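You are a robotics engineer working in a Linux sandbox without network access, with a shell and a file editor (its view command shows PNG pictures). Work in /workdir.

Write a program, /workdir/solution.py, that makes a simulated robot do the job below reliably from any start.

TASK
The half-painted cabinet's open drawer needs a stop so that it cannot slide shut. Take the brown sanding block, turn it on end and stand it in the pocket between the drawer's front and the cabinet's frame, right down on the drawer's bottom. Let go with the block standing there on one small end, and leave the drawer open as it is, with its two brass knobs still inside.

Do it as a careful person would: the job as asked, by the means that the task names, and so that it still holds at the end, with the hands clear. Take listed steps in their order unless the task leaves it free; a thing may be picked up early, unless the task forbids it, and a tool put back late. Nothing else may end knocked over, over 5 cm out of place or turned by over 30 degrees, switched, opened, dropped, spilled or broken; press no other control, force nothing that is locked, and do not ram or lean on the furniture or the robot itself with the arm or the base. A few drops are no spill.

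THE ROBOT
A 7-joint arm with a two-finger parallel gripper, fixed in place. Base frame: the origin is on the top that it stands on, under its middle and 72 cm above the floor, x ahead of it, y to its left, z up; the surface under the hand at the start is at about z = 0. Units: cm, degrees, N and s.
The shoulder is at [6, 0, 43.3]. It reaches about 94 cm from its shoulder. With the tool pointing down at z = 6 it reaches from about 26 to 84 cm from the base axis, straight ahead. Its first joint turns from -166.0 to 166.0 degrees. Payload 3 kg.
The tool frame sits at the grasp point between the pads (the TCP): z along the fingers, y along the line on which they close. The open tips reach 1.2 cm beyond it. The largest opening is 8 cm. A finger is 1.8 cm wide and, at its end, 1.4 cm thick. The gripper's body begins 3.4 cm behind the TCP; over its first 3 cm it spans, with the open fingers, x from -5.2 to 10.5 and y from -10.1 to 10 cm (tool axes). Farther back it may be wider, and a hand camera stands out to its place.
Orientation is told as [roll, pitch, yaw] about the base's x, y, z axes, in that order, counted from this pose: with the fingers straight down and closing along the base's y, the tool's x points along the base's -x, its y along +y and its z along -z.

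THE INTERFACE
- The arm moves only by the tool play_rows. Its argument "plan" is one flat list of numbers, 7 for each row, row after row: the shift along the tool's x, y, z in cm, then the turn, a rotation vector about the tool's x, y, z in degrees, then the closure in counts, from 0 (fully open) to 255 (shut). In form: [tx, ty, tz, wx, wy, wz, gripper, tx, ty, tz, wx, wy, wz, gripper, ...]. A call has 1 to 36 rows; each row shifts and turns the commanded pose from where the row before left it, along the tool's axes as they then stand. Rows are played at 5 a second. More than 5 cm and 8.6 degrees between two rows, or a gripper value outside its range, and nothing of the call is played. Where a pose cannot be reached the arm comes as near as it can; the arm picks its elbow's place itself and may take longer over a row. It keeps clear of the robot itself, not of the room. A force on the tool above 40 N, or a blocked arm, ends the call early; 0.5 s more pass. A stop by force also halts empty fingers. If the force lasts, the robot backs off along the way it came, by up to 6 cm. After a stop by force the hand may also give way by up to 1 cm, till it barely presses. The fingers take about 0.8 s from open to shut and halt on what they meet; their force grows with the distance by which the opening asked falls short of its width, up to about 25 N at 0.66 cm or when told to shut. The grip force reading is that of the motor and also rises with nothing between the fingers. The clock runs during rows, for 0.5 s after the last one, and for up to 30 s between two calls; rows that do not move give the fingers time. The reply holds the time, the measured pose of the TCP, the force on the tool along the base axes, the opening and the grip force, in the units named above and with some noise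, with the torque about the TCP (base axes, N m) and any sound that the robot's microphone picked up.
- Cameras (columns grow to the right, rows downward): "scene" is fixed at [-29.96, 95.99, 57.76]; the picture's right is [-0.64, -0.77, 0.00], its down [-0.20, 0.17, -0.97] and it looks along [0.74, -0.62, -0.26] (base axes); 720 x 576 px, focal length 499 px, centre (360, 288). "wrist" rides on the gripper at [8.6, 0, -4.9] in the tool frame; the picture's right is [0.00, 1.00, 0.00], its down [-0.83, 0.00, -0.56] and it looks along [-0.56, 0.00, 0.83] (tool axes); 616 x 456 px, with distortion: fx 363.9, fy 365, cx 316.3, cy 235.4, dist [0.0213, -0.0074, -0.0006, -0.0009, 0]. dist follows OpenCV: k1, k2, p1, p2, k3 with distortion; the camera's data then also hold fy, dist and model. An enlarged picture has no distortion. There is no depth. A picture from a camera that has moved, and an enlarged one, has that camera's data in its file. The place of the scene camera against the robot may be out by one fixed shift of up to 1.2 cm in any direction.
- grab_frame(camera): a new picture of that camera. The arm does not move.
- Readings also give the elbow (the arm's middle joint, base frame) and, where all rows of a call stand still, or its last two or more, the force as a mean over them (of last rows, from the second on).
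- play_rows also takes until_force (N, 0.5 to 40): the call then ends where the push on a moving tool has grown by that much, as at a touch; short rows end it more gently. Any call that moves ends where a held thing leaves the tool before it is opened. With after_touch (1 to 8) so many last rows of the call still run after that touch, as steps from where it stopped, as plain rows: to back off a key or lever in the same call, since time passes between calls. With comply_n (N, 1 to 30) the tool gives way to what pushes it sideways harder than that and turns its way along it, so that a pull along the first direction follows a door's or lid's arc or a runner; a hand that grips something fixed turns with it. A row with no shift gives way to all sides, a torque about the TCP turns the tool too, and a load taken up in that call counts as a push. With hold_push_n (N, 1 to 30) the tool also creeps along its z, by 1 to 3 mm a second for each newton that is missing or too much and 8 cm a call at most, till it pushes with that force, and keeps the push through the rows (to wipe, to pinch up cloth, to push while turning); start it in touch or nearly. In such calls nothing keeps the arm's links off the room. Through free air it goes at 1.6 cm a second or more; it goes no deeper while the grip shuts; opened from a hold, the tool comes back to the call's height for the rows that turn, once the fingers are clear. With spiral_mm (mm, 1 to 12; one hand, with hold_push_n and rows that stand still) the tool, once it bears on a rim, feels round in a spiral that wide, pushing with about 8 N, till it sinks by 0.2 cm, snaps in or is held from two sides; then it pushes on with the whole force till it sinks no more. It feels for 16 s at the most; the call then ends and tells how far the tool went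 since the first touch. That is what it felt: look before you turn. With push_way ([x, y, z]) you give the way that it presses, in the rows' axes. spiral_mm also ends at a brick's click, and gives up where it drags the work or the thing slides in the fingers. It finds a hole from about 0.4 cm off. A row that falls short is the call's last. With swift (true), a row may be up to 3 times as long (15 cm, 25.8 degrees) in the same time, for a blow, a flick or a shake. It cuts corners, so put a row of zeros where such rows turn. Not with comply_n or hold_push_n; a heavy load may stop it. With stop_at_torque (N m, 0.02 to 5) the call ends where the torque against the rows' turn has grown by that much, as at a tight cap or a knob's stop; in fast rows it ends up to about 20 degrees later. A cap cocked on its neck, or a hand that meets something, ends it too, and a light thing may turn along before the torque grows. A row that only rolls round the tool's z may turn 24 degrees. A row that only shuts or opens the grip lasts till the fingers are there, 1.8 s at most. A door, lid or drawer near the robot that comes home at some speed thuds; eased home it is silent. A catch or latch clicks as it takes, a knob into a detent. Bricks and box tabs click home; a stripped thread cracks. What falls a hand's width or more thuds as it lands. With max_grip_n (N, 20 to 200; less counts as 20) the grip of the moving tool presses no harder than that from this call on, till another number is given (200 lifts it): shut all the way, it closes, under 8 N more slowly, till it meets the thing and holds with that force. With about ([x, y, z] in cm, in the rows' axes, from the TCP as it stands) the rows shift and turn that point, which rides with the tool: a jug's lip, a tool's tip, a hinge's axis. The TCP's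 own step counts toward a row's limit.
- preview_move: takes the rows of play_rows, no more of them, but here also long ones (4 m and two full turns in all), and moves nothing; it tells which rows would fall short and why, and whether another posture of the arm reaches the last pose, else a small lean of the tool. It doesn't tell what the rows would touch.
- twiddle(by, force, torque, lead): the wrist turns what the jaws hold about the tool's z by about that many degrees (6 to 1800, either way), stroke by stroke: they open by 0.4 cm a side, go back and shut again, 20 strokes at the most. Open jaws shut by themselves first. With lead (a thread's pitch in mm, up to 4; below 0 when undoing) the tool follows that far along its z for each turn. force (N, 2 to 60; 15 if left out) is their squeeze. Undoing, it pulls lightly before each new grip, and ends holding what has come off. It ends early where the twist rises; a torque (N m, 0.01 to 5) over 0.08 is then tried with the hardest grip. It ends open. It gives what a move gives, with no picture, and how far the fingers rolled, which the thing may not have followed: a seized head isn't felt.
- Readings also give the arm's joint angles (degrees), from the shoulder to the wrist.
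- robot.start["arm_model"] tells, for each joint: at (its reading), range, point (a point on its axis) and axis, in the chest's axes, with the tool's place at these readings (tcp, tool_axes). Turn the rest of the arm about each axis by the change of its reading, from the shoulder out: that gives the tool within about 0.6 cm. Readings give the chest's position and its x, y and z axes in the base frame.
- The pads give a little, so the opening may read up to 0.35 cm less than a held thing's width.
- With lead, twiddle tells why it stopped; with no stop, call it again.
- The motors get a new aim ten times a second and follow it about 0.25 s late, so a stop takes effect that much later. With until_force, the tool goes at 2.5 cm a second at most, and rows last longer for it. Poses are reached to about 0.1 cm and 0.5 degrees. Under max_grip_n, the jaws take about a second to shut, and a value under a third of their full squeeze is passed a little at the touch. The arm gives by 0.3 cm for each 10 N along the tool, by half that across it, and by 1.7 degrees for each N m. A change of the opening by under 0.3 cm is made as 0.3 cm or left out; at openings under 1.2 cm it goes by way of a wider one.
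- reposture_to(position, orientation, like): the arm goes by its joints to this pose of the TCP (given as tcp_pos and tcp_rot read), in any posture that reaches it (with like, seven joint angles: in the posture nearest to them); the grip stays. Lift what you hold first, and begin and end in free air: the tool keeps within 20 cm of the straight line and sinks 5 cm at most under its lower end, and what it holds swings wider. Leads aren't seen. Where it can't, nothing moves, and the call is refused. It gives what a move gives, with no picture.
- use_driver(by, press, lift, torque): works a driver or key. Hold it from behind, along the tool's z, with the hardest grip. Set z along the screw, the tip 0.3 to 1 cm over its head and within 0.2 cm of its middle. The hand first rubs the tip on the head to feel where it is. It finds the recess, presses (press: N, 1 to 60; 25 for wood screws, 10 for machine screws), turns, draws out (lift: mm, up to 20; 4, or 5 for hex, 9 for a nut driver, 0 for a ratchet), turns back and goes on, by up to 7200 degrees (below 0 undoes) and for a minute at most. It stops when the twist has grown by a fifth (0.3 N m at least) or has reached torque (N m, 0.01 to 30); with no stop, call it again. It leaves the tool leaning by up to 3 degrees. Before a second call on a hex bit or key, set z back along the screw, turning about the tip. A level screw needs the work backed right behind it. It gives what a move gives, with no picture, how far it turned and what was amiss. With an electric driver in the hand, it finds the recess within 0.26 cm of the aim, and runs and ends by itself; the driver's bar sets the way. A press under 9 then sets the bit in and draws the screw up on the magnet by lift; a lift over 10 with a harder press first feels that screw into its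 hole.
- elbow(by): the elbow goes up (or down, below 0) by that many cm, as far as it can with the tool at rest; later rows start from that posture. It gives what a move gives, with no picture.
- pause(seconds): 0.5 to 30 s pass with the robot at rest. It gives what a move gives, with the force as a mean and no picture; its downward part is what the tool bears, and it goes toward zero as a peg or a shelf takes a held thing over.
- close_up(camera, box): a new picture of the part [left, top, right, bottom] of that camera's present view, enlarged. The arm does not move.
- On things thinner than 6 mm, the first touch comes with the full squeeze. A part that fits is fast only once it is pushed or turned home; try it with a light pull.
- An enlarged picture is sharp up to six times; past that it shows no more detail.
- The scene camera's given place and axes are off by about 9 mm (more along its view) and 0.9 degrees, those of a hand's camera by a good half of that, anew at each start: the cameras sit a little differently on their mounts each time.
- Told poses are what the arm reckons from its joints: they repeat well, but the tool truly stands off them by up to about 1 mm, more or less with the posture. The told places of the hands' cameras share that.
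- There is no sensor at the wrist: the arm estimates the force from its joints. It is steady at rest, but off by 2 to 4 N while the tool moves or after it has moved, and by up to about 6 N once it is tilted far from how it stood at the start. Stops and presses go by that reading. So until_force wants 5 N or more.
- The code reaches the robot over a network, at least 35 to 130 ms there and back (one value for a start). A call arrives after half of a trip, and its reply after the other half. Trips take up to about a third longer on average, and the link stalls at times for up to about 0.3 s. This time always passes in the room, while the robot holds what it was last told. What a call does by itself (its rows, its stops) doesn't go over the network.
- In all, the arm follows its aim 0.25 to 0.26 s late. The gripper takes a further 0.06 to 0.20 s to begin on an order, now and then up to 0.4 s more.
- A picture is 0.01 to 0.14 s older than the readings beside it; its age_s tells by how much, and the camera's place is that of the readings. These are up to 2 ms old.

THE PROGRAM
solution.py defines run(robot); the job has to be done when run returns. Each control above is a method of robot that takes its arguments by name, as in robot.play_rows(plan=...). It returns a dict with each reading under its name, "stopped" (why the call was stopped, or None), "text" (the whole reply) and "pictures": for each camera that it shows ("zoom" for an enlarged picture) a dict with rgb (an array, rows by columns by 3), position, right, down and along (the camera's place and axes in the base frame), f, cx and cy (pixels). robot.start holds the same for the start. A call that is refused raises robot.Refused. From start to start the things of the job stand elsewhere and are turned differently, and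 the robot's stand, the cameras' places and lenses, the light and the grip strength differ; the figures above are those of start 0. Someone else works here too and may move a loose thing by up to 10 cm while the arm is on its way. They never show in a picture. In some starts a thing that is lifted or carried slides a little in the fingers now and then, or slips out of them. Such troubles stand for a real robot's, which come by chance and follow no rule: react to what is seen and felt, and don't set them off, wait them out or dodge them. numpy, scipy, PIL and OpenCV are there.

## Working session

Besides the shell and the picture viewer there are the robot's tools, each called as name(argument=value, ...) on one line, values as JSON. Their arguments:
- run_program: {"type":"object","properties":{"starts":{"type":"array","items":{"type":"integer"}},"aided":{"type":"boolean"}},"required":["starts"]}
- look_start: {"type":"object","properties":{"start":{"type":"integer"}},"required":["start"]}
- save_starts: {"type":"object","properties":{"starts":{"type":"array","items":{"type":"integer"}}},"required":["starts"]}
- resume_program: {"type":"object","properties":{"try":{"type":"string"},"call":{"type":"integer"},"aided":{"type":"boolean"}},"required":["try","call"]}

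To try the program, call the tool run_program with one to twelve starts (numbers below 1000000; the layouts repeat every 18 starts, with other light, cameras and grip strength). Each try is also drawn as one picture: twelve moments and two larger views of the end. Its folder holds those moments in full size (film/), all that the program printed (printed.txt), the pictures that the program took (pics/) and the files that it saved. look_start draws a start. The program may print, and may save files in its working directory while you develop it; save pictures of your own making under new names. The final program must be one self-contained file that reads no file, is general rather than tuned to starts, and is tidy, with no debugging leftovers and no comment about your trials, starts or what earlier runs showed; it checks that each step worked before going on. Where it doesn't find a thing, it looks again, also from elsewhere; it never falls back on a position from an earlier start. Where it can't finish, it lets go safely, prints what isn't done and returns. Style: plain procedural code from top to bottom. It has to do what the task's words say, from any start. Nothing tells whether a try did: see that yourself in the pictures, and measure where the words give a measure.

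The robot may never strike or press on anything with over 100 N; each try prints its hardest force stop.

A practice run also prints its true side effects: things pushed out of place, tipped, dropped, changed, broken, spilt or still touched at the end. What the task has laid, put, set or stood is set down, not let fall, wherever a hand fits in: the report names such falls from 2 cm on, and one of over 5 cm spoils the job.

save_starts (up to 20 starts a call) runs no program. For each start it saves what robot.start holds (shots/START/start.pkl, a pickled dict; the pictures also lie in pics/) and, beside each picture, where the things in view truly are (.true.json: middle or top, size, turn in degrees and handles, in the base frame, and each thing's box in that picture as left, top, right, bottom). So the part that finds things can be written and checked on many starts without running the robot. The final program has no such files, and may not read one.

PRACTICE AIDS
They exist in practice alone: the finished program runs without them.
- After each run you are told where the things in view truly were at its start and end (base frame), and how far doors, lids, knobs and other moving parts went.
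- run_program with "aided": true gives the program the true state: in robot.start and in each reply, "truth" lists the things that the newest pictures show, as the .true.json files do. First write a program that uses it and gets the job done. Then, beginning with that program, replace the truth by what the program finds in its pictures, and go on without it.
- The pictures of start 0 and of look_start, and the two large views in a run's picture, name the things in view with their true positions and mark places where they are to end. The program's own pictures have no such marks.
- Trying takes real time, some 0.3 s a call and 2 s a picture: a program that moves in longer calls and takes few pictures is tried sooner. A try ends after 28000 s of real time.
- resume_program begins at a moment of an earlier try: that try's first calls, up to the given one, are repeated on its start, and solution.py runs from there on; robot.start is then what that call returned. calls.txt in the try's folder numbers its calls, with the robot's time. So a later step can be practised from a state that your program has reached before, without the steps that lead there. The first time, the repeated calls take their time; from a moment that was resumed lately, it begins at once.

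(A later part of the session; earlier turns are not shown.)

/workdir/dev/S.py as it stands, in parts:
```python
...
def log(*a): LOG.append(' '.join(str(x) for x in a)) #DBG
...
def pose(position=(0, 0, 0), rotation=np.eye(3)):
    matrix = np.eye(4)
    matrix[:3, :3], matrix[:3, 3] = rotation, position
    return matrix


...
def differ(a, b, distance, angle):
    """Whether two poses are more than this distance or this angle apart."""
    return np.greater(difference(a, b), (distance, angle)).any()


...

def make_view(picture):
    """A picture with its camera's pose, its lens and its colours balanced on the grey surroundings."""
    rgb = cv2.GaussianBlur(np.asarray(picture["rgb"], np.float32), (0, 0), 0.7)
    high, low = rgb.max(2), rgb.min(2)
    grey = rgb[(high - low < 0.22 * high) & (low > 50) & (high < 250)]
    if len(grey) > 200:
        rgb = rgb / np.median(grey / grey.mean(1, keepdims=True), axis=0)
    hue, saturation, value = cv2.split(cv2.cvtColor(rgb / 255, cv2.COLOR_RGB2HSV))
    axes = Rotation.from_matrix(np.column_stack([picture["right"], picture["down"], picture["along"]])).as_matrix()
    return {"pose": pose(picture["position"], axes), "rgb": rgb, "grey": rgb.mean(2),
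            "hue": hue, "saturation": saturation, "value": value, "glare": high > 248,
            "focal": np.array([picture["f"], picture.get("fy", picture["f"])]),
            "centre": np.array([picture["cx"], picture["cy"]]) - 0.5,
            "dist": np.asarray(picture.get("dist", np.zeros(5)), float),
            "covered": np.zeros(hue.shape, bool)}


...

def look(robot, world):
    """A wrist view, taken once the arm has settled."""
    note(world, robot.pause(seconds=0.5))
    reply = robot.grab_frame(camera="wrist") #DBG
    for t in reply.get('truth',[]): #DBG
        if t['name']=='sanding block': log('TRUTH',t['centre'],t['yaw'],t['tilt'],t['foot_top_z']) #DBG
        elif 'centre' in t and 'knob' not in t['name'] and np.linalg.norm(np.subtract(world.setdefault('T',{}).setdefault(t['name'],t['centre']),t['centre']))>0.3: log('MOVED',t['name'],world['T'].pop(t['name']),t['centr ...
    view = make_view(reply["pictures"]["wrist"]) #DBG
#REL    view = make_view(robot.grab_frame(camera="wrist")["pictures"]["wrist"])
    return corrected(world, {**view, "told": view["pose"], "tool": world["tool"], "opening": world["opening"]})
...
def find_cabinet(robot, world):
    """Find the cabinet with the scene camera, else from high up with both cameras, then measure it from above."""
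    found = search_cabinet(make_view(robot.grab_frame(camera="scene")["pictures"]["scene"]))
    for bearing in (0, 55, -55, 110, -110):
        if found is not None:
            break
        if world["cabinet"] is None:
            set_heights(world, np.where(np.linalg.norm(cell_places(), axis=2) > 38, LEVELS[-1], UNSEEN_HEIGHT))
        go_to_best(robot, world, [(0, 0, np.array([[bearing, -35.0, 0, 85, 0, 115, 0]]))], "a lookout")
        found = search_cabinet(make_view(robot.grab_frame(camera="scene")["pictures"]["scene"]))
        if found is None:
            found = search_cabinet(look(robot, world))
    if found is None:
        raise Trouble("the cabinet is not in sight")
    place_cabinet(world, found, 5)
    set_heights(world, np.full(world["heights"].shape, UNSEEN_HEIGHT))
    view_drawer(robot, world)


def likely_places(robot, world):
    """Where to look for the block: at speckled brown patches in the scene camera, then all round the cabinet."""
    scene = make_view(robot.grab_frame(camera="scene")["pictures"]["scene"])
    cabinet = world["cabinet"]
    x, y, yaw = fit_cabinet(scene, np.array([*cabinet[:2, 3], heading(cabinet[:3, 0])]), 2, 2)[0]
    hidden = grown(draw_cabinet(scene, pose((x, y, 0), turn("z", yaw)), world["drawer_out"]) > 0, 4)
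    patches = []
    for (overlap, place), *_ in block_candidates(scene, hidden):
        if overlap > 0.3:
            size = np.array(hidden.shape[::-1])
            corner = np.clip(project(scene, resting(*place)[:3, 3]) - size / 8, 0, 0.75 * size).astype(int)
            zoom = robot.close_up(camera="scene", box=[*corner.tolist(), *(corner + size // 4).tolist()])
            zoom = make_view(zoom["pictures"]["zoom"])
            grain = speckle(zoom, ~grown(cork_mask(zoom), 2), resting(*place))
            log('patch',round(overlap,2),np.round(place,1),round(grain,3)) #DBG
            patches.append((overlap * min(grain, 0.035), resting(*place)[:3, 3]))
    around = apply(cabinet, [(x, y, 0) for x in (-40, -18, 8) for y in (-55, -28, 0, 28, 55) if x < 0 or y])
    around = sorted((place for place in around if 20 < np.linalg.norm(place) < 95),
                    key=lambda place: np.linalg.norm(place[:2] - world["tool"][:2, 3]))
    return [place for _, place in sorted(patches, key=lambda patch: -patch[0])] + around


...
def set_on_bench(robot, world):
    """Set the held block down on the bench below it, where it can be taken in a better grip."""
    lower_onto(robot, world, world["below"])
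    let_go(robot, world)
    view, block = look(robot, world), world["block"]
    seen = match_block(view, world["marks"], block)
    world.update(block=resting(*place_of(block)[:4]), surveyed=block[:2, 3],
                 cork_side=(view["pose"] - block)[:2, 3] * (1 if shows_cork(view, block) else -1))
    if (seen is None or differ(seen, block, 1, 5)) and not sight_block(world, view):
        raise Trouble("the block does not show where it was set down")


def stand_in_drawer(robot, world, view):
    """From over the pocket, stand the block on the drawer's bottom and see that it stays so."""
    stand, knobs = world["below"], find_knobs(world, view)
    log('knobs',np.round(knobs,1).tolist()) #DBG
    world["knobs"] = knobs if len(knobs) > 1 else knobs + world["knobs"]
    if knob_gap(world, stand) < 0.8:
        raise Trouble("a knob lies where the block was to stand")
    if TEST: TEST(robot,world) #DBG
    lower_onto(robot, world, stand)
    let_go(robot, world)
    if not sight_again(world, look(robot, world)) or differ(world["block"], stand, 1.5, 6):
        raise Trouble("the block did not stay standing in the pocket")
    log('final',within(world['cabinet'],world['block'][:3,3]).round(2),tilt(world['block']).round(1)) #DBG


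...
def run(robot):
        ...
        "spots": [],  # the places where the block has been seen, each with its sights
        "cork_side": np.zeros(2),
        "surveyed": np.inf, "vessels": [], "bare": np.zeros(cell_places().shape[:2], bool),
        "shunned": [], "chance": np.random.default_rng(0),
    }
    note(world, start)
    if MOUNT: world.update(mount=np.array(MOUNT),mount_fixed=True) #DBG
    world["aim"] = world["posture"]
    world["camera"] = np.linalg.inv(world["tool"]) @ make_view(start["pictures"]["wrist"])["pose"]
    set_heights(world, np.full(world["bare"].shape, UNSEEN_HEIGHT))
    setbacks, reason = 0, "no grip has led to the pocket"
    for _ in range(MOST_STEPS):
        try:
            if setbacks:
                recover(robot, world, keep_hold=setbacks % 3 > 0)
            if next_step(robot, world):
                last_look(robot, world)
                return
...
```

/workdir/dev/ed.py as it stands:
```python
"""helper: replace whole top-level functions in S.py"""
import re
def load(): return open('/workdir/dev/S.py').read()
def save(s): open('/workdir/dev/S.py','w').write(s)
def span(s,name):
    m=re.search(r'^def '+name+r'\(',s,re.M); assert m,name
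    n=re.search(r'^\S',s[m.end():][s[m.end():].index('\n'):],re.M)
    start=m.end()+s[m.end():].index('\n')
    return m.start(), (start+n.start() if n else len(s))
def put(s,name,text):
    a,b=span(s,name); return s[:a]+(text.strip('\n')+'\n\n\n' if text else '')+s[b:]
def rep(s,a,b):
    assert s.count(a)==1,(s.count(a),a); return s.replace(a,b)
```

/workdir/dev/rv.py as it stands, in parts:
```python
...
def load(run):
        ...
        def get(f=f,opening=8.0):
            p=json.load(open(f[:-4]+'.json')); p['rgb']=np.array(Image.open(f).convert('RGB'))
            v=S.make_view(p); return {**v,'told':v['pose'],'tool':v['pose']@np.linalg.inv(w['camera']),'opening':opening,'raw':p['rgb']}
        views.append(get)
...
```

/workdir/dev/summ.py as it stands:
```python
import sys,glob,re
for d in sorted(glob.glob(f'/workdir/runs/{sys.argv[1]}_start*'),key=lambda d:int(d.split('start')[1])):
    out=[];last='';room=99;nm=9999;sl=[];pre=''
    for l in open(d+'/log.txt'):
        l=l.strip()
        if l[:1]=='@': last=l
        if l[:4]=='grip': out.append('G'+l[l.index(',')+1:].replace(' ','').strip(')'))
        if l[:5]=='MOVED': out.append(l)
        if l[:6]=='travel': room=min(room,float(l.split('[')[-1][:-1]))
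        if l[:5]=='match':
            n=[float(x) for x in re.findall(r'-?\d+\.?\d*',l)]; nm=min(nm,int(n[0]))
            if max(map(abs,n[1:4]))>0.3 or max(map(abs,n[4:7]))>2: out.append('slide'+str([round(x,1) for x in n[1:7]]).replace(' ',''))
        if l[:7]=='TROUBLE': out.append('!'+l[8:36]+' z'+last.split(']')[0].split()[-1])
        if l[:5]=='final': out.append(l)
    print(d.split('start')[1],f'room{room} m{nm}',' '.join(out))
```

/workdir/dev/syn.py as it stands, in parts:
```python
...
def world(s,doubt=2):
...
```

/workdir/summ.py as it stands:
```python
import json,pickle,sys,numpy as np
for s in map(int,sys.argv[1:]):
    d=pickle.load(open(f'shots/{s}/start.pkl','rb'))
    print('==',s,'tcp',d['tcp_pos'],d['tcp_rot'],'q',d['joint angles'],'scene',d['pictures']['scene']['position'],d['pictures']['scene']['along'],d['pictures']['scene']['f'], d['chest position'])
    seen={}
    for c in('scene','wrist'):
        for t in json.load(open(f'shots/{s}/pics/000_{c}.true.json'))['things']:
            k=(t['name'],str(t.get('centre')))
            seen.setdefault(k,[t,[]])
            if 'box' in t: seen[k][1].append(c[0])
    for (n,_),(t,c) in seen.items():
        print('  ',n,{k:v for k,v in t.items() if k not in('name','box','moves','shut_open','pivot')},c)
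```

```bash
cd /workdir/dev; cat > e6.py <<'EOF'
from ed import *
s=load()
s=put(s,'make_view','''def colour_cast(picture):
    """How a camera renders grey: the commonest pale colour in a wide view of bench and walls."""
    rgb = cv2.GaussianBlur(np.asarray(picture["rgb"], np.float32), (0, 0), 1.5)
    red, green, blue = np.log(rgb[(rgb.min(2) > 25) & (rgb.max(2) < 248)]).T
    counts, _, _ = np.histogram2d(red - green, blue - green, 81, [(-0.405, 0.405)] * 2)
    redder, bluer = np.unravel_index(ndimage.gaussian_filter(counts, 2.5).argmax(), counts.shape)
    cast = np.exp(np.float32([redder, 40, bluer]) / 100)
    return cast / cast.mean()


def make_view(picture, cast):
    """A picture with its camera's pose, its lens and its colours balanced on the grey surroundings."""
    raw = cv2.GaussianBlur(np.asarray(picture["rgb"], np.float32), (0, 0), 0.7)
    rgb, glare = raw / cast, raw.max(2) > 248
    grey = rgb[(rgb.min(2) > np.maximum(0.85 * rgb.max(2), 50)) & ~glare]
    if len(grey) > 200:
        rgb = rgb / np.median(grey / grey.mean(1, keepdims=True), axis=0)
    hue, saturation, value = cv2.split(cv2.cvtColor(rgb / 255, cv2.COLOR_RGB2HSV))
    axes = Rotation.from_matrix(np.column_stack([picture["right"], picture["down"], picture["along"]])).as_matrix()
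    return {"pose": pose(picture["position"], axes), "rgb": rgb, "grey": rgb.mean(2),
            "hue": hue, "saturation": saturation, "value": value, "glare": glare,
            "focal": np.array([picture["f"], picture.get("fy", picture["f"])]),
            "centre": np.array([picture["cx"], picture["cy"]]) - 0.5,
            "dist": np.asarray(picture.get("dist", np.zeros(5)), float),
            "covered": np.zeros(hue.shape, bool)}
''')
s=rep(s,'make_view(reply["pictures"]["wrist"]) #DBG','make_view(reply["pictures"]["wrist"], world["casts"]["wrist"]) #DBG')
s=rep(s,'make_view(robot.grab_frame(camera="wrist")["pictures"]["wrist"])','make_view(robot.grab_frame(camera="wrist")["pictures"]["wrist"], world["casts"]["wrist"])')
s=s.replace('make_view(robot.grab_frame(camera="scene")["pictures"]["scene"])','look_at_scene(robot, world)')
s=rep(s,'''def look(robot, world):''','''def look_at_scene(robot, world):
    return make_view(robot.grab_frame(camera="scene")["pictures"]["scene"], world["casts"]["scene"])


def look(robot, world):''')
s=rep(s,'make_view(zoom["pictures"]["zoom"])','make_view(zoom["pictures"]["zoom"], world["casts"]["scene"])')
s=rep(s,'''    world["camera"] = np.linalg.inv(world["tool"]) @ make_view(start["pictures"]["wrist"])["pose"]
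''','''    world["casts"] = {camera: colour_cast(start["pictures"][camera]) for camera in ("scene", "wrist")}
    first_view = make_view(start["pictures"]["wrist"], world["casts"]["wrist"])
    world["camera"] = np.linalg.inv(world["tool"]) @ first_view["pose"]
''')
save(s)
EOF
python e6.py; python mk.py; awk 'length>120 && !/#DBG/ {print FILENAME": "FNR": "length}' S.py
sed -i "s/v=S.make_view(p);/v=S.make_view(p,w.get('casts',{}).get('wrist',np.ones(3,np.float32)));/" rv.py
cd ../runs; n=$(grep -n "TROUBLE" 024_start45/log.txt | head -1 | cut -d: -f1); sed -n "$((n-22)),$((n+12))p" 024_start45/log.txt | cut -c1-150
```

```text
unused globals ['run']
1487 lines
   @ 57.2 [43.32, -28.31, 20.87] [8.6, 40.4, -175.2] [0.6, -0.1, -1.0] 6.18 24.2 None []
travel [-34.  11.  -3. 145. 124.  23.  22.] dev 0.5 elbow [[0.1 0.1]] room [7.]
   @ 59.2 [43.33, -28.59, 16.03] [0.0, 71.9, -179.7] [0.3, 0.3, 1.0] 6.18 24.2 None []
travel [-44.  27.  -9. 147. 125.  71.   8.] dev 0.3 elbow [[0.1 0.1]] room [6.6]
   @ 60.2 [43.35, -28.58, 16.05] [0.0, 71.8, -179.7] [0.3, 0.3, 1.0] 6.18 24.5 None []
match 76 [-0.1   0.02  0.04 -0.14 -0.84 -0.29] 0.29
hold [-2.72  0.04  1.27] block [ 43.71 -28.62  13.07] tilt 1.0
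glide [ 43.35 -28.58  10.04] [   1.    72.7 -178.7] {'until_force': 9}
   @ 63.6 [43.36, -28.62, 10.08] [1.7, 72.8, -178.0] [1.1, 0.6, 1.5] 6.18 24.1 None []
   @ 64.6 [43.36, -28.61, 10.1] [1.6, 72.7, -178.1] [1.2, 0.6, 1.5] 6.18 23.4 None []
match 74 [ 0.   -0.03 -0.01  0.02  0.   -0.02] 0.35
hold [-2.72  0.01  1.28] block [ 43.77 -28.64   7.12] tilt 0.2
glide [ 43.34 -28.61   7.28] [   1.    72.7 -178.7] {'until_force': 5}
   @ 69.2 [43.37, -28.67, 8.62] [-0.2, 73.0, -179.8] [-0.5, 0.5, 0.9] 6.18 24.2 stopped in row 19: the force on the tool changed by as much  []
   @ 70.2 [43.37, -28.67, 8.62] [-0.2, 73.0, -179.8] [-0.5, 0.3, 1.1] 6.18 24.0 None []
match 86 [ 0.05 -0.   -0.03  0.04  0.07  0.1 ] 0.28
hold [-2.76  0.01  1.32] block [ 43.82 -28.67   5.6 ] tilt 0.4
   @ 71.9 [43.37, -28.66, 8.61] [-0.2, 73.0, -179.8] [-0.5, 0.4, -0.5] 7.97 0.0 None []
glide [ 43.37 -28.66  16.11] [  -0.2   73.  -179.8] {}
   @ 73.7 [43.34, -28.59, 16.16] [-0.2, 72.9, -179.9] [1.9, -0.8, -1.3] 7.97 0.1 None []
   @ 74.8 [43.36, -28.61, 16.15] [-0.1, 72.9, -179.7] [1.9, -0.9, -1.3] 7.97 0.0 None []
match 25 [-0.33 -0.22  0.27 -0.52 -3.93 -3.25] 0.17
TROUBLE the block does not show where it was set down
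   @ 76.6 [43.36, -28.61, 16.15] [-0.1, 72.9, -179.7] [1.9, -0.9, -1.3] 7.97 0.1 None []
patch 0.96 [  0.   44.  -29.3  90. ] 0.014
go a view of the bench 870 21 [6. 7.] 3
   @ 79.9 [45.73, -12.97, 23.34] [51.7, 38.2, -51.9] [-0.2, 1.0, -0.6] 7.97 0.1 None []
travel [-37.  14.  -2. 142.  66.  69. -20.] dev 2.8 elbow [[0.4 0.2]] room [6.8]
   @ 81.8 [43.91, -16.44, 30.64] [28.6, 8.3, 5.6] [0.5, 2.5, 2.0] 7.97 0.1 None []
travel [-28.   1.  -3. 136.  20.  69. -46.] dev 0.4 elbow [[0.  0.1]] room [7.9]
   @ 83.7 [46.31, -25.25, 45.56] [0.0, 24.0, 59.7] [1.3, -0.2, -0.3] 7.97 0.0 None []
travel [-18. -12.  -5. 129. -27.  68. -72.] dev 0.4 elbow [[0.1 0.1]] room [10.7]
   @ 84.7 [46.31, -25.24, 45.53] [0.0, 24.0, 59.6] [1.3, -0.2, -0.3] 7.97 0.0 None []
refine 0 [ 43.78 -28.89 -90.08] 34 34 34 0.058
refine 0 [ 45.79 -28.56 -91.5    0.36   3.86 -24.45] 24 47 47 0.038
```

```bash
cd /workdir/dev; cat > e7.py <<'EOF'
from ed import *
s=load()
s=rep(s,'differ(seen, block, 1, 5)','differ(seen, block, 1, 10)')
s=rep(s,'differ(world["block"], stand, 1.5, 6)','differ(world["block"], stand, 1.5, 8)')
save(s)
EOF
python e7.py
python - <<'EOF'
import pickle
m={}
for k,v in ((1,'blue'),(2,'bright'),(3,'dark'),(6,'blur'),(9,'green'),(16,'noisy'),(36,'none')):
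    s=pickle.load(open(f'/workdir/shots/{k}/start.pkl','rb')); m[round(s['pictures']['scene']['position'][0],2)]=v
open('/workdir/dev/hook_cam.py','w').write('''
MOST_SETBACKS=4
VAR=%r; V=[None]
def _spoil(p):
    x=np.asarray(p['rgb'],np.float32); k=V[0]; r=np.random.default_rng()
    if k=='blue': x=x*[0.78,0.98,1.22]
    if k=='green': x=x*[0.9,1.15,0.9]
    if k=='bright': x=x*1.45
    if k=='dark': x=x*0.45+r.normal(0,2,x.shape)
    if k=='blur': x=cv2.GaussianBlur(x,(0,0),1.6)+r.normal(0,1.5,x.shape)
    if k=='noisy': x=x+r.normal(0,8,x.shape)
    return {**p,'rgb':np.clip(x,0,255).astype(np.uint8)}
_mv,_cc,_run2=make_view,colour_cast,run
make_view=lambda p,c:_mv(_spoil(p),c)
colour_cast=lambda p:_cc(_spoil(p))
def run(robot):
    V[0]=VAR.get(round(robot.start['pictures']['scene']['position'][0],2)); print('VARIANT',V[0]); _run2(robot)
'''%m)
print(m)
EOF
cat S.py hook_cam.py > ../solution.py
```

```text
{np.float64(100.89): 'blue', np.float64(94.67): 'bright', np.float64(-18.28): 'dark', np.float64(109.55): 'blur', np.float64(-51.46): 'green', np.float64(114.71): 'noisy', np.float64(-47.3): 'none'}
```

run_program(starts=[36,1,2,3,6,9,16], aided=true)

```text
start 36: the program ran to its end; ended at 204 s after 131 calls; force stops 0; side effects: none; picture: runs/027_start36/film.png
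truly, at the start (base frame, cm): sanding block middle [37.3, 63.5, 1.5], turned -136.0 degrees
truly, at the end (base frame, cm): sanding block middle [46.5, 35.3, 47.9], turned -180.0 degrees; wet paint brush middle [54.6, 22.7, 53.7], turned 91.0 degrees; spare brass knob middle [45.0, 25.0, 43.7], turned -90.0 degrees; cabinet drawer middle [45.7, 35.2, 45.1], slid to 13.0 (shut 0.0, open 13.0); brass drop pull middle [36.0, 35.1, 44.4], turned to 0.0 degrees (shut 0.0, open 150.0); spare brass knob middle [45.0, 46.0, 43.7], turned -90.0 degrees; mirrored cabinet middle [61.5, 35.2, 34.1], turned -90.0 degrees
truly, parts that move: brass drop pull turns from 0 (shut) to 150 (open) degrees: 0 at the start, 0 to 0 on the way, 0 at the end; cabinet drawer slides from 0 (shut) to 130 (open) mm: 130 at the start, 130 to 130 on the way, 130 at the end; mirror door turns from 0 (shut) to 120 (open) degrees: 0 at the start, 0 to 0 on the way, 0 at the end; desk fan speed dial turns from 0 (shut) to 120 (open) degrees: 0 at the start, 0 to 0 on the way, 0 at the end; desk fan vanes turns from 0 (shut) to 180 (open) degrees: 0 at the start, 0 to 0 on the way, 0 at the end
VARIANT none
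Setback: the block has slipped out of the fingers.
Done: the block stands in the pocket, and the drawer is open with both knobs in it.

start 1: the program ran to its end; ended at 201 s after 131 calls; force stops 0; side effects: none; picture: runs/027_start1/film.png
truly, at the start (base frame, cm): sanding block middle [52.8, -40.7, 1.5], turned 150.0 degrees; drawer top [25.2, -46.5, 42.4], turned 180.0 degrees; wet paint brush middle [12.7, -54.6, 53.7], turned 1.0 degrees; cabinet drawer middle [25.2, -45.7, 45.1], slid to 13.0 (shut 0.0, open 13.0); brass drop pull middle [25.1, -36.0, 44.4], turned to 0.0 degrees (shut 0.0, open 150.0); spare brass knob middle [15.0, -45.0, 43.7], turned 180.0 degrees; spare brass knob middle [36.0, -45.0, 43.7], turned 180.0 degrees; mirrored cabinet middle [25.2, -61.5, 34.1], turned 180.0 degrees; mirror door middle [25.2, -52.9, 25.1], turned to 0.0 degrees (shut 0.0, open 120.0)
truly, at the end (base frame, cm): sanding block middle [25.2, -46.7, 47.9], turned -90.0 degrees; drawer top [25.2, -46.5, 42.4], turned 180.0 degrees; wet paint brush middle [12.7, -54.6, 53.7], turned 1.0 degrees; cabinet drawer middle [25.2, -45.7, 45.1], slid to 13.0 (shut 0.0, open 13.0); brass drop pull middle [25.1, -36.0, 44.4], turned to -0.0 degrees (shut 0.0, open 150.0); spare brass knob middle [15.0, -45.0, 43.7], turned 180.0 degrees; spare brass knob middle [36.0, -45.0, 43.7], turned 180.0 degrees
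truly, parts that move: cabinet drawer slides from 0 (shut) to 130 (open) mm: 130 at the start, 130 to 130 on the way, 130 at the end; brass drop pull turns from 0 (shut) to 150 (open) degrees: 0 at the start, 0 to 0 on the way, -0 at the end; mirror door turns from 0 (shut) to 120 (open) degrees: 0 at the start, 0 to 0 on the way, 0 at the end; desk fan speed dial turns from 0 (shut) to 120 (open) degrees: 0 at the start, 0 to 0 on the way, 0 at the end
VARIANT blue
Setback: the block has slipped out of the fingers.
Done: the block stands in the pocket, and the drawer is open with both knobs in it.

start 2: the program ran to its end; ended at 131 s after 91 calls; force stops 0; side effects: none; picture: runs/027_start2/film.png
truly, at the start (base frame, cm): sanding block middle [74.6, 14.6, 1.5], turned 110.0 degrees; drawer top [54.3, -11.5, 42.4], turned -135.0 degrees; wet paint brush middle [51.1, -26.1, 53.7], turned 46.0 degrees; spare brass knob middle [46.0, -17.7, 43.7], turned -135.0 degrees; brass drop pull middle [46.7, -4.1, 44.4], turned to 0.0 degrees (shut 0.0, open 150.0); cabinet drawer middle [53.7, -10.9, 45.1], slid to 13.0 (shut 0.0, open 13.0); spare brass knob middle [60.8, -2.8, 43.7], turned -135.0 degrees; mirrored cabinet middle [64.9, -22.1, 34.1], turned -135.0 degrees
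truly, at the end (base frame, cm): sanding block middle [54.9, -12.1, 47.9], turned -45.0 degrees; drawer top [54.3, -11.5, 42.4], turned -135.0 degrees; wet paint brush middle [51.1, -26.1, 53.7], turned 46.0 degrees; cabinet drawer middle [53.7, -10.9, 45.1], slid to 13.0 (shut 0.0, open 13.0); brass drop pull middle [46.7, -4.1, 44.4], turned to 0.0 degrees (shut 0.0, open 150.0); spare brass knob middle [46.0, -17.7, 43.7], turned -135.0 degrees; spare brass knob middle [60.8, -2.8, 43.7], turned -135.0 degrees
truly, parts that move: brass drop pull turns from 0 (shut) to 150 (open) degrees: 0 at the start, 0 to 0 on the way, 0 at the end; cabinet drawer slides from 0 (shut) to 130 (open) mm: 130 at the start, 130 to 130 on the way, 130 at the end; mirror door turns from 0 (shut) to 120 (open) degrees: 0 at the start, 0 to 0 on the way, 0 at the end; desk fan vanes turns from 0 (shut) to 180 (open) degrees: 0 at the start, 0 to 0 on the way, 0 at the end; desk fan speed dial turns from 0 (shut) to 120 (open) degrees: 0 at the start, 0 to 0 on the way, 0 at the end
VARIANT bright
Done: the block stands in the pocket, and the drawer is open with both knobs in it.

start 3: the program ran to its end; ended at 136 s after 90 calls; force stops 0; side effects: none; picture: runs/027_start3/film.png
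truly, at the start (base frame, cm): sanding block middle [39.4, 59.7, 1.5], turned -48.0 degrees; brass drop pull middle [36.0, 30.1, 44.4], turned to 0.0 degrees (shut 0.0, open 150.0)
truly, at the end (base frame, cm): sanding block middle [46.6, 30.3, 47.9], turned 0.0 degrees; drawer top [46.5, 30.2, 42.4], turned -90.0 degrees; wet paint brush middle [54.6, 17.7, 53.7], turned 91.0 degrees; cabinet drawer middle [45.7, 30.2, 45.1], slid to 13.0 (shut 0.0, open 13.0); brass drop pull middle [36.0, 30.1, 44.4], turned to 0.0 degrees (shut 0.0, open 150.0); spare brass knob middle [45.0, 20.0, 43.7], turned -90.0 degrees; spare brass knob middle [45.0, 41.0, 43.7], turned -90.0 degrees
truly, parts that move: brass drop pull turns from 0 (shut) to 150 (open) degrees: 0 at the start, 0 to 0 on the way, 0 at the end; cabinet drawer slides from 0 (shut) to 130 (open) mm: 130 at the start, 130 to 130 on the way, 130 at the end; mirror door turns from 0 (shut) to 120 (open) degrees: 0 at the start, 0 to 0 on the way, 0 at the end
VARIANT dark
Done: the block stands in the pocket, and the drawer is open with both knobs in it.

start 6: the program ran to its end; ended at 150 s after 95 calls; force stops 0; side effects: none; picture: runs/027_start6/film.png
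truly, at the start (base frame, cm): sanding block middle [66.6, 9.8, 1.5], turned -175.0 degrees; brass drop pull middle [43.2, -7.7, 44.4], turned to 0.0 degrees (shut 0.0, open 150.0); cabinet drawer middle [50.1, -14.4, 45.1], slid to 13.0 (shut 0.0, open 13.0); wet paint brush middle [47.6, -29.6, 53.7], turned 46.0 degrees
truly, at the end (base frame, cm): sanding block middle [50.9, -15.1, 47.9], turned 132.0 degrees; drawer top [50.7, -15.0, 42.4], turned -135.0 degrees; wet paint brush middle [47.6, -29.6, 53.7], turned 46.0 degrees; cabinet drawer middle [50.1, -14.4, 45.1], slid to 13.0 (shut 0.0, open 13.0); brass drop pull middle [43.2, -7.7, 44.4], turned to -0.0 degrees (shut 0.0, open 150.0); spare brass knob middle [42.4, -21.2, 43.7], turned -135.0 degrees; spare brass knob middle [57.3, -6.4, 43.7], turned -135.0 degrees
truly, parts that move: brass drop pull turns from 0 (shut) to 150 (open) degrees: 0 at the start, 0 to 0 on the way, -0 at the end; cabinet drawer slides from 0 (shut) to 130 (open) mm: 130 at the start, 130 to 130 on the way, 130 at the end; mirror door turns from 0 (shut) to 120 (open) degrees: 0 at the start, 0 to 0 on the way, 0 at the end; desk fan speed dial turns from 0 (shut) to 120 (open) degrees: 0 at the start, 0 to 0 on the way, 0 at the end; desk fan vanes turns from 0 (shut) to 180 (open) degrees: 0 at the start, 0 to 0 on the way, 0 at the end
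VARIANT blur
Done: the block stands in the pocket, and the drawer is open with both knobs in it.

start 9: the program ran to its end; ended at 444 s after 293 calls; force stops 0; side effects: none; picture: runs/027_start9/film.png
truly, at the start (base frame, cm): sanding block middle [40.8, -34.5, 1.5], turned -39.0 degrees; brass drop pull middle [36.0, -59.9, 44.4], turned to 0.0 degrees (shut 0.0, open 150.0)
truly, at the end (base frame, cm): sanding block middle [46.7, -57.9, 47.9], turned 0.0 degrees; drawer top [46.5, -59.8, 42.4], turned -90.0 degrees; spare brass knob middle [45.0, -49.0, 43.7], turned -90.0 degrees; cabinet drawer middle [45.6, -59.8, 45.1], slid to 13.0 (shut 0.0, open 13.0); brass drop pull middle [36.0, -59.9, 44.4], turned to 0.0 degrees (shut 0.0, open 150.0); wet paint brush middle [54.6, -72.3, 53.7], turned 91.0 degrees; spare brass knob middle [45.0, -70.0, 43.7], turned -90.0 degrees
truly, parts that move: brass drop pull turns from 0 (shut) to 150 (open) degrees: 0 at the start, 0 to 0 on the way, 0 at the end; cabinet drawer slides from 0 (shut) to 130 (open) mm: 130 at the start, 130 to 130 on the way, 130 at the end; desk fan vanes turns from 0 (shut) to 180 (open) degrees: 0 at the start, 0 to 0 on the way, 0 at the end; mirror door turns from 0 (shut) to 120 (open) degrees: 0 at the start, 0 to 0 on the way, 0 at the end; water mister trigger turns from 0 (shut) to 20 (open) degrees: -0 at the start, -0 to -0 on the way, -0 at the end; desk fan speed dial turns from 0 (shut) to 120 (open) degrees: 0 at the start, 0 to 0 on the way, 0 at the end
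VARIANT green
Setback: the block is not where it was.
solution.py:1357: UserWarning: Gimbal lock detected. Setting third angle to zero since it is not possible to uniquely determine all angles.
  rise(robot, world, OVER_BENCH)
Setback: the block does not show where it was set down.
Setback: the block has slipped out of the fingers.
The block has slid toward the fingertips: it is set down and taken again.
Setback: the block has slipped out of the fingers.
Done: the block stands in the pocket, and the drawer is open with both knobs in it.

start 16: the program ran to its end; ended at 164 s after 97 calls; force stops 0; side effects: none; picture: runs/027_start16/film.png
truly, at the start (base frame, cm): sanding block middle [56.2, -43.2, 1.5], turned -122.0 degrees; drawer top [30.2, -46.5, 42.4], turned 180.0 degrees; cabinet drawer middle [30.2, -45.7, 45.1], slid to 13.0 (shut 0.0, open 13.0); spare brass knob middle [41.0, -45.0, 43.7], turned 180.0 degrees; brass drop pull middle [30.1, -36.0, 44.4], turned to 0.0 degrees (shut 0.0, open 150.0); wet paint brush middle [17.7, -54.6, 53.7], turned 1.0 degrees; mirrored cabinet middle [30.2, -61.5, 34.1], turned 180.0 degrees
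truly, at the end (base frame, cm): sanding block middle [54.1, -63.1, 1.5], turned -7.0 degrees; narrow paint brush middle [83.2, -39.2, 0.5], turned 176.0 degrees; wide paint brush middle [83.2, -46.1, 0.8], turned -172.0 degrees; cabinet drawer middle [30.2, -45.7, 45.1], slid to 13.0 (shut 0.0, open 13.0); teal paint jar lid middle [52.5, -22.5, 0.7], turned 180.0 degrees
truly, parts that move: cabinet drawer slides from 0 (shut) to 130 (open) mm: 130 at the start, 130 to 130 on the way, 130 at the end; brass drop pull turns from 0 (shut) to 150 (open) degrees: 0 at the start, 0 to 0 on the way, 0 at the end; mirror door turns from 0 (shut) to 120 (open) degrees: 0 at the start, 0 to 0 on the way, 0 at the end; desk fan vanes turns from 0 (shut) to 180 (open) degrees: 0 at the start, 0 to 0 on the way, 0 at the end; desk fan speed dial turns from 0 (shut) to 120 (open) degrees: 0 at the start, 0 to 0 on the way, 0 at the end; water mister trigger turns from 0 (shut) to 20 (open) degrees: -0 at the start, -0 to -0 on the way, -0 at the end
VARIANT noisy
Setback: the block is not where it was.
Setback: the block has slipped out of the fingers.
Setback: there is no clear way to the block.
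Setback: there is no clear way to the block.
Setback: there is no clear way to the block.
Not done: the block has not been stood in the drawer's pocket; there is no clear way to the block.
```

```bash
cd /workdir/dev; python summ.py 025
```

```text
(no output)
```

```bash
cd /workdir/dev; python summ.py 027; cd ../runs; grep -E "TRUTH|TROUBLE|^grip|MOVED|onward|left the" 027_start16/log.txt | uniq | cut -c1-150; echo; grep -E "TRUTH|TROUBLE|^grip|MOVED|left the" 027_start9/log.txt | awk '{k=substr($0,1,24)} k!=p{print} {p=k}' | cut -c1-110
```

```text
1 room2.1 m170 G20,180,2.0 G40,180,2.7 !the block has slipped out of z7.12 G40,180,2.7 G12,0,2.7 final [-5.54 -0.07 48.08] 0.1
2 room2.8 m43 G18,0,2.4 G12,0,2.7 final [-4.86 -0.05 48.01] 0.1
3 room3.2 m94 G35,180,2.7 G12,0,2.7 final [-5.44  0.05 48.06] 0.0
6 room3.2 m12 G35,180,2.7 G12,0,2.7 slide[-0.1,0.0,-0.0,-0.6,-2.5,-0.7] slide[0.1,-0.1,-0.0,1.3,2.8,-0.0] final [-5.36 -0.   48.06] 0.3
9 room1.1 m73 G18,0,2.4 !the block is not where it wa z9.39 G0,0,2.0 !the block does not show wher z16.55 G12,0,2.7 !the block has slipped out of z45.09 G[-6.6-2.40.] G35,180,2.7 G12,0,2.7 slide[2.7,0.0,-0.1,0.1,0.1,0.2] !slid z15.77 G12,0,2.7 !the block has slipped out of z59.37 G18,0,2.4 G12,0,2.7 final [-5.41  1.98 48.05] 0.3
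16 room4.6 m77 G40,180,2.7 !the block is not where it wa z6.41 G18,0,2.4 !the block has slipped out of z14.86 !there is no clear way to the z39.4 !there is no clear way to the z42.47 !there is no clear way to the z39.4
36 room3.0 m178 G0,180,5.0 !the block has slipped out of z9.36 G0,180,5.0 slide[0.0,-0.0,0.5,0.0,0.2,-0.0] G40,180,2.7 G12,0,2.7 final [-5.5  -0.02 48.1 ] 0.0
TRUTH [56.2, -43.2, 1.5] -122.0 0 [0.0, 3.0]
onward {(20, 180, 2.0): 37.9, (40, 180, 2.7): 25.6, (35, 180, 2.7): 29.4, (0, 0, 2.0): 39.2, (0, 180, 2.0): 40.3, (18, 0, 2.4): 31.0, (0, 180, 5.0): 4
grip (0, 40, 180, 2.7)
TRUTH [56.2, -43.2, 1.5] -122.0 0 [0.0, 3.0]
TRUTH [61.2, -46.4, 1.5] -119.0 0 [0.0, 3.0]
TROUBLE the block is not where it was
TRUTH [61.2, -46.4, 1.5] -119.0 0 [0.0, 3.0]
onward {(0, 180, 5.0): 40.8, (0, 180, 2.0): 41.1, (0, 0, 2.0): 34.3, (20, 180, 2.0): 39.6, (18, 0, 2.4): 26.6, (-18, 0, 2.0): 41.1, (-18, 180, 2.0): 4
grip (2, 18, 0, 2.4)
TRUTH [61.2, -46.4, 1.5] -119.0 0 [0.0, 3.0]
TRUTH [61.2, -46.4, 9.0] -119.0 0 [7.5, 10.5]
   @ 98.5 [61.28, -45.83, 14.86] [-32.7, 18.1, -2.2] [1.5, -3.7, -4.0] 0.0 0.0 the held thing left the tool; the commanded pose is now the  []
TROUBLE the block has slipped out of the fingers
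TRUTH [54.1, -63.1, 1.5] -7.0 180 [0.0, 3.0]
onward {}
TROUBLE there is no clear way to the block
TRUTH [54.1, -63.1, 1.5] -7.0 180 [0.0, 3.0]
onward {}
TROUBLE there is no clear way to the block
TRUTH [54.1, -63.1, 1.5] -7.0 180 [0.0, 3.0]
onward {}
TROUBLE there is no clear way to the block
TRUTH [54.1, -63.1, 1.5] -7.0 180 [0.0, 3.0]

TRUTH [40.8, -34.5, 1.5] -39.0 0 [0.0, 3.0]
grip (2, 18, 0, 2.4)
TRUTH [36.1, -31.5, 1.5] -41.0 0 [0.0, 3.0]
TROUBLE the block is not where it was
TRUTH [36.1, -31.5, 1.5] -41.0 0 [0.0, 3.0]
grip (1, 0, 0, 2.0)
TRUTH [36.1, -31.5, 1.5] -41.0 0 [0.0, 3.0]
TRUTH [36.1, -31.6, 1.5] -40.0 0 [0.0, 3.0]
TRUTH [36.1, -31.5, 9.0] -40.0 0 [7.5, 10.5]
TRUTH [48.1, -34.5, 12.9] -104.0 90 [7.4, 18.4]
TRUTH [48.0, -34.5, 7.0] -172.0 90 [1.5, 12.5]
TRUTH [48.0, -34.5, 5.5] 177.0 90 [0.0, 11.0]
TROUBLE the block does not show where it was set down
TRUTH [48.0, -34.5, 5.5] -20.0 90 [0.0, 11.0]
grip (0, 12, 0, 2.7)
TRUTH [48.0, -34.5, 5.5] -20.0 90 [0.0, 11.0]
TRUTH [47.9, -34.6, 5.5] 84.0 90 [0.0, 11.0]
TRUTH [47.9, -34.6, 13.0] 89.0 90 [7.5, 18.5]
   @ 153.5 [68.79, -15.01, 45.09] [9.7, -9.9, -2.5] [1.2, 1.2, 0.7] 0.34 0.1 the held thing left the tool; the
TROUBLE the block has slipped out of the fingers
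TRUTH [80.5, -13.4, 1.5] 163.0 0 [0.0, 3.0]
grip drag, [-6.6 -2.4  0. ]
TRUTH [80.5, -13.4, 1.5] 163.0 0 [0.0, 3.0]
TRUTH [74.0, -15.8, 1.5] 163.0 0 [0.0, 3.0]
grip (1.5, 35, 180, 2.7)
TRUTH [74.0, -15.8, 1.5] 163.0 0 [0.0, 3.0]
TRUTH [74.1, -15.8, 9.0] 163.0 0 [7.5, 10.5]
TRUTH [71.0, -21.9, 13.0] 96.0 90 [7.5, 18.5]
TRUTH [71.0, -21.9, 7.0] -65.0 90 [1.5, 12.5]
TRUTH [71.0, -21.9, 5.5] -55.0 90 [0.0, 11.0]
grip (0, 12, 0, 2.7)
TRUTH [71.0, -21.9, 5.5] 118.0 90 [0.0, 11.0]
TRUTH [71.0, -22.1, 5.5] 35.0 90 [0.0, 11.0]
TRUTH [71.0, -22.1, 10.2] -28.0 90 [4.7, 15.7]
TROUBLE slid
TRUTH [71.0, -22.0, 6.6] -28.0 90 [1.1, 12.2]
TRUTH [71.1, -22.1, 5.5] 71.0 90 [0.0, 11.0]
TRUTH [71.0, -22.1, 5.5] -68.0 90 [0.0, 11.0]
grip (0, 12, 0, 2.7)
TRUTH [71.0, -22.1, 5.5] -68.0 90 [0.0, 11.0]
TRUTH [71.1, -22.3, 5.5] 50.0 90 [0.0, 11.0]
TRUTH [71.1, -22.2, 13.0] -78.0 90 [7.5, 18.5]
   @ 322.4 [67.33, -21.84, 59.37] [-4.5, -12.1, 51.9] [-0.1, 0.9, 2.7] 1.5 0.1 the held thing left the tool; t
TROUBLE the block has slipped out of the fingers
TRUTH [57.5, -33.8, 1.5] -35.0 0 [0.0, 3.0]
grip (2, 18, 0, 2.4)
TRUTH [57.5, -33.8, 1.5] -35.0 0 [0.0, 3.0]
TRUTH [57.5, -33.9, 1.5] -35.0 0 [0.0, 3.0]
TRUTH [57.5, -33.9, 9.0] -35.0 0 [7.5, 10.5]
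TRUTH [48.6, -30.9, 13.0] 143.0 90 [7.5, 18.5]
TRUTH [48.6, -30.9, 7.0] 142.0 90 [1.5, 12.5]
TRUTH [48.6, -30.9, 5.5] 135.0 90 [0.0, 11.0]
grip (0, 12, 0, 2.7)
TRUTH [48.6, -30.9, 5.5] -29.0 90 [0.0, 11.0]
TRUTH [48.6, -30.8, 12.9] -11.0 90 [7.4, 18.4]
TRUTH [46.7, -57.9, 59.4] 84.0 90 [53.9, 64.9]
TRUTH [46.6, -58.0, 53.4] 84.0 90 [47.9, 58.9]
TRUTH [46.6, -58.0, 49.1] 81.0 90 [43.6, 54.6]
TRUTH [46.6, -58.0, 47.9] 52.0 90 [42.4, 53.4]
TRUTH [46.7, -57.9, 47.9] 0.0 90 [42.4, 53.4]
```

```bash
cd /workdir/dev; cat > dur.py <<'EOF'
import glob,re,numpy as np
from scipy.spatial.transform import Rotation as Ro
num=lambda l:[float(x) for x in re.findall(r'-?\d+\.?\d*',l)]
R=[]
for f in glob.glob('../runs/02[1247]_*/log.txt'):
    L=open(f).read().split('\n')
    for i in range(3,len(L)):
        if L[i][:6]=='travel' and L[i-2][:6]=='travel':
            a,b=num(L[i-3]),num(L[i-1]); dq=np.abs(np.subtract(num(L[i])[:7],num(L[i-2])[:7]))
            R.append((dq.max(),b[0]-a[0],np.linalg.norm(np.subtract(b[1:4],a[1:4])),np.degrees((Ro.from_euler('xyz',a[4:7],degrees=True).inv()*Ro.from_euler('xyz',b[4:7],degrees=True)).magnitude())))
R=np.array(R)
for lo,hi in zip((0,8,14,20,26,32,40,50,60,80),(8,14,20,26,32,40,50,60,80,130)):
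    k=R[(R[:,0]>=lo)&(R[:,0]<hi)]
    if len(k): print(lo,hi,len(k),np.percentile(k[:,1],[10,50,90]).round(1),np.median(k[:,2:],0).round(0))
EOF
python dur.py; cd ../runs; n=$(grep -n "left the" 027_start16/log.txt | head -1 | cut -d: -f1); sed -n "$((n-9)),$((n+1))p" 027_start16/log.txt | cut -c1-130;  n=$(grep -n "left the" 027_start9/log.txt | head -1 | cut -d: -f1); sed -n "$((n-9)),$((n+1))p" 027_start9/log.txt | cut -c1-130; n=$(grep -n "does not show" 027_start9/log.txt | head -1 | cut -d: -f1); sed -n "$((n-5)),$((n))p" 027_start9/log.txt | cut -c1-130
```

```text
0 8 17 [0.8 0.9 1.3] [6. 7.]
8 14 34 [1.  1.1 1.8] [10. 15.]
14 20 49 [1.2 1.3 2. ] [16. 24.]
20 26 154 [1.3 1.5 2.1] [18. 22.]
26 32 111 [1.4 1.6 2.2] [21. 28.]
32 40 111 [1.5 1.7 2.5] [19. 40.]
40 50 74 [1.7 1.9 2.5] [15. 48.]
50 60 61 [2.  2.1 2.7] [17. 66.]
60 80 77 [2.2 2.4 2.6] [10. 78.]
80 130 50 [2.7 3.  3.7] [14. 98.]
glide [ 62.77 -43.67   9.28] [   0.3  -18.3 -119.6] {}
   @ 92.8 [62.73, -43.68, 9.28] [0.3, -18.2, -119.6] [1.8, -1.0, -2.5] 6.15 39.6 None []
   @ 93.8 [62.75, -43.7, 9.26] [0.3, -18.2, -119.6] [1.8, -0.9, -2.4] 6.15 38.5 None []
TRUTH [61.2, -46.4, 9.0] -119.0 0 [7.5, 10.5]
match 90 [ 0.02 -0.   -0.02 -0.12  0.44 -0.01] 0.44
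hold [-2.94 -0.    1.28] block [ 61.18 -46.48   8.96] tilt 0.6
go a free spot of the bench 20 4 [3.8 7. ] 3
   @ 96.4 [62.53, -45.41, 14.72] [-38.8, -12.3, -42.3] [0.4, -2.9, -1.7] 6.15 38.8 None []
travel [-25.  55.  -9.  81. -44.  52.  47.] dev 1.1 elbow [[0.2 0.1]] room [7.3]
   @ 98.5 [61.28, -45.83, 14.86] [-32.7, 18.1, -2.2] [1.5, -3.7, -4.0] 0.0 0.0 the held thing left the tool; the commanded pose is
travel [-21.  54.  -9.  90. -87.  60. -39.] dev 38.8 elbow [[4.8 7.8]] room [6.5]
   @ 143.3 [48.15, -34.64, 15.89] [0.1, -12.4, -19.6] [0.5, 0.3, -0.4] 6.15 23.9 None []
TRUTH [47.9, -34.6, 13.0] 89.0 90 [7.5, 18.5]
match 676 [-0.01  0.02  0.    0.01  0.01 -0.02] 0.09
hold [0.66 0.02 2.79] block [ 48.12 -34.6   13.03] tilt 0.0
go the pocket 42 15 [2.5 3.6] 6
   @ 149.7 [50.06, -29.3, 19.04] [2.6, -11.9, -21.2] [0.7, 0.6, -1.0] 6.15 23.5 None []
travel [-40.  20.   7. 138.  14.  12. -26.] dev 0.3 elbow [[0.1 0.1]] room [4.8]
   @ 152.1 [63.71, -10.68, 31.47] [15.0, 0.3, -12.6] [0.3, 0.5, -0.7] 6.15 23.7 None []
travel [-26.  15.  13. 117.  16.  49. -11.] dev 2.1 elbow [[0.3 0.2]] room [10.4]
   @ 153.5 [68.79, -15.01, 45.09] [9.7, -9.9, -2.5] [1.2, 1.2, 0.7] 0.34 0.1 the held thing left the tool; the commanded pose is n
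travel [-34.   9.  16.  84.  12.  69. -33.] dev 17.3 elbow [[ 2.2 15.6]] room [7.5]
   @ 108.7 [47.73, -34.4, 9.05] [-70.5, 90.0, 89.1] [-0.7, 1.2, 0.1] 7.96 0.2 None []
glide [ 47.73 -34.4   16.55] [-159.6   90.     0. ] {}
   @ 110.5 [47.79, -34.4, 16.58] [-56.8, 89.9, 102.8] [-0.5, 1.0, -0.3] 7.96 0.1 None []
   @ 111.5 [47.79, -34.41, 16.55] [-68.8, 90.0, 90.8] [-0.5, 0.9, -0.3] 7.96 0.1 None []
TRUTH [48.0, -34.5, 5.5] -20.0 90 [0.0, 11.0]
TROUBLE the block does not show where it was set down
```

```bash
cd /workdir/dev; cp S.py ../solution.py; cp S.py S_bak2.py
```

```text
(no output)
```

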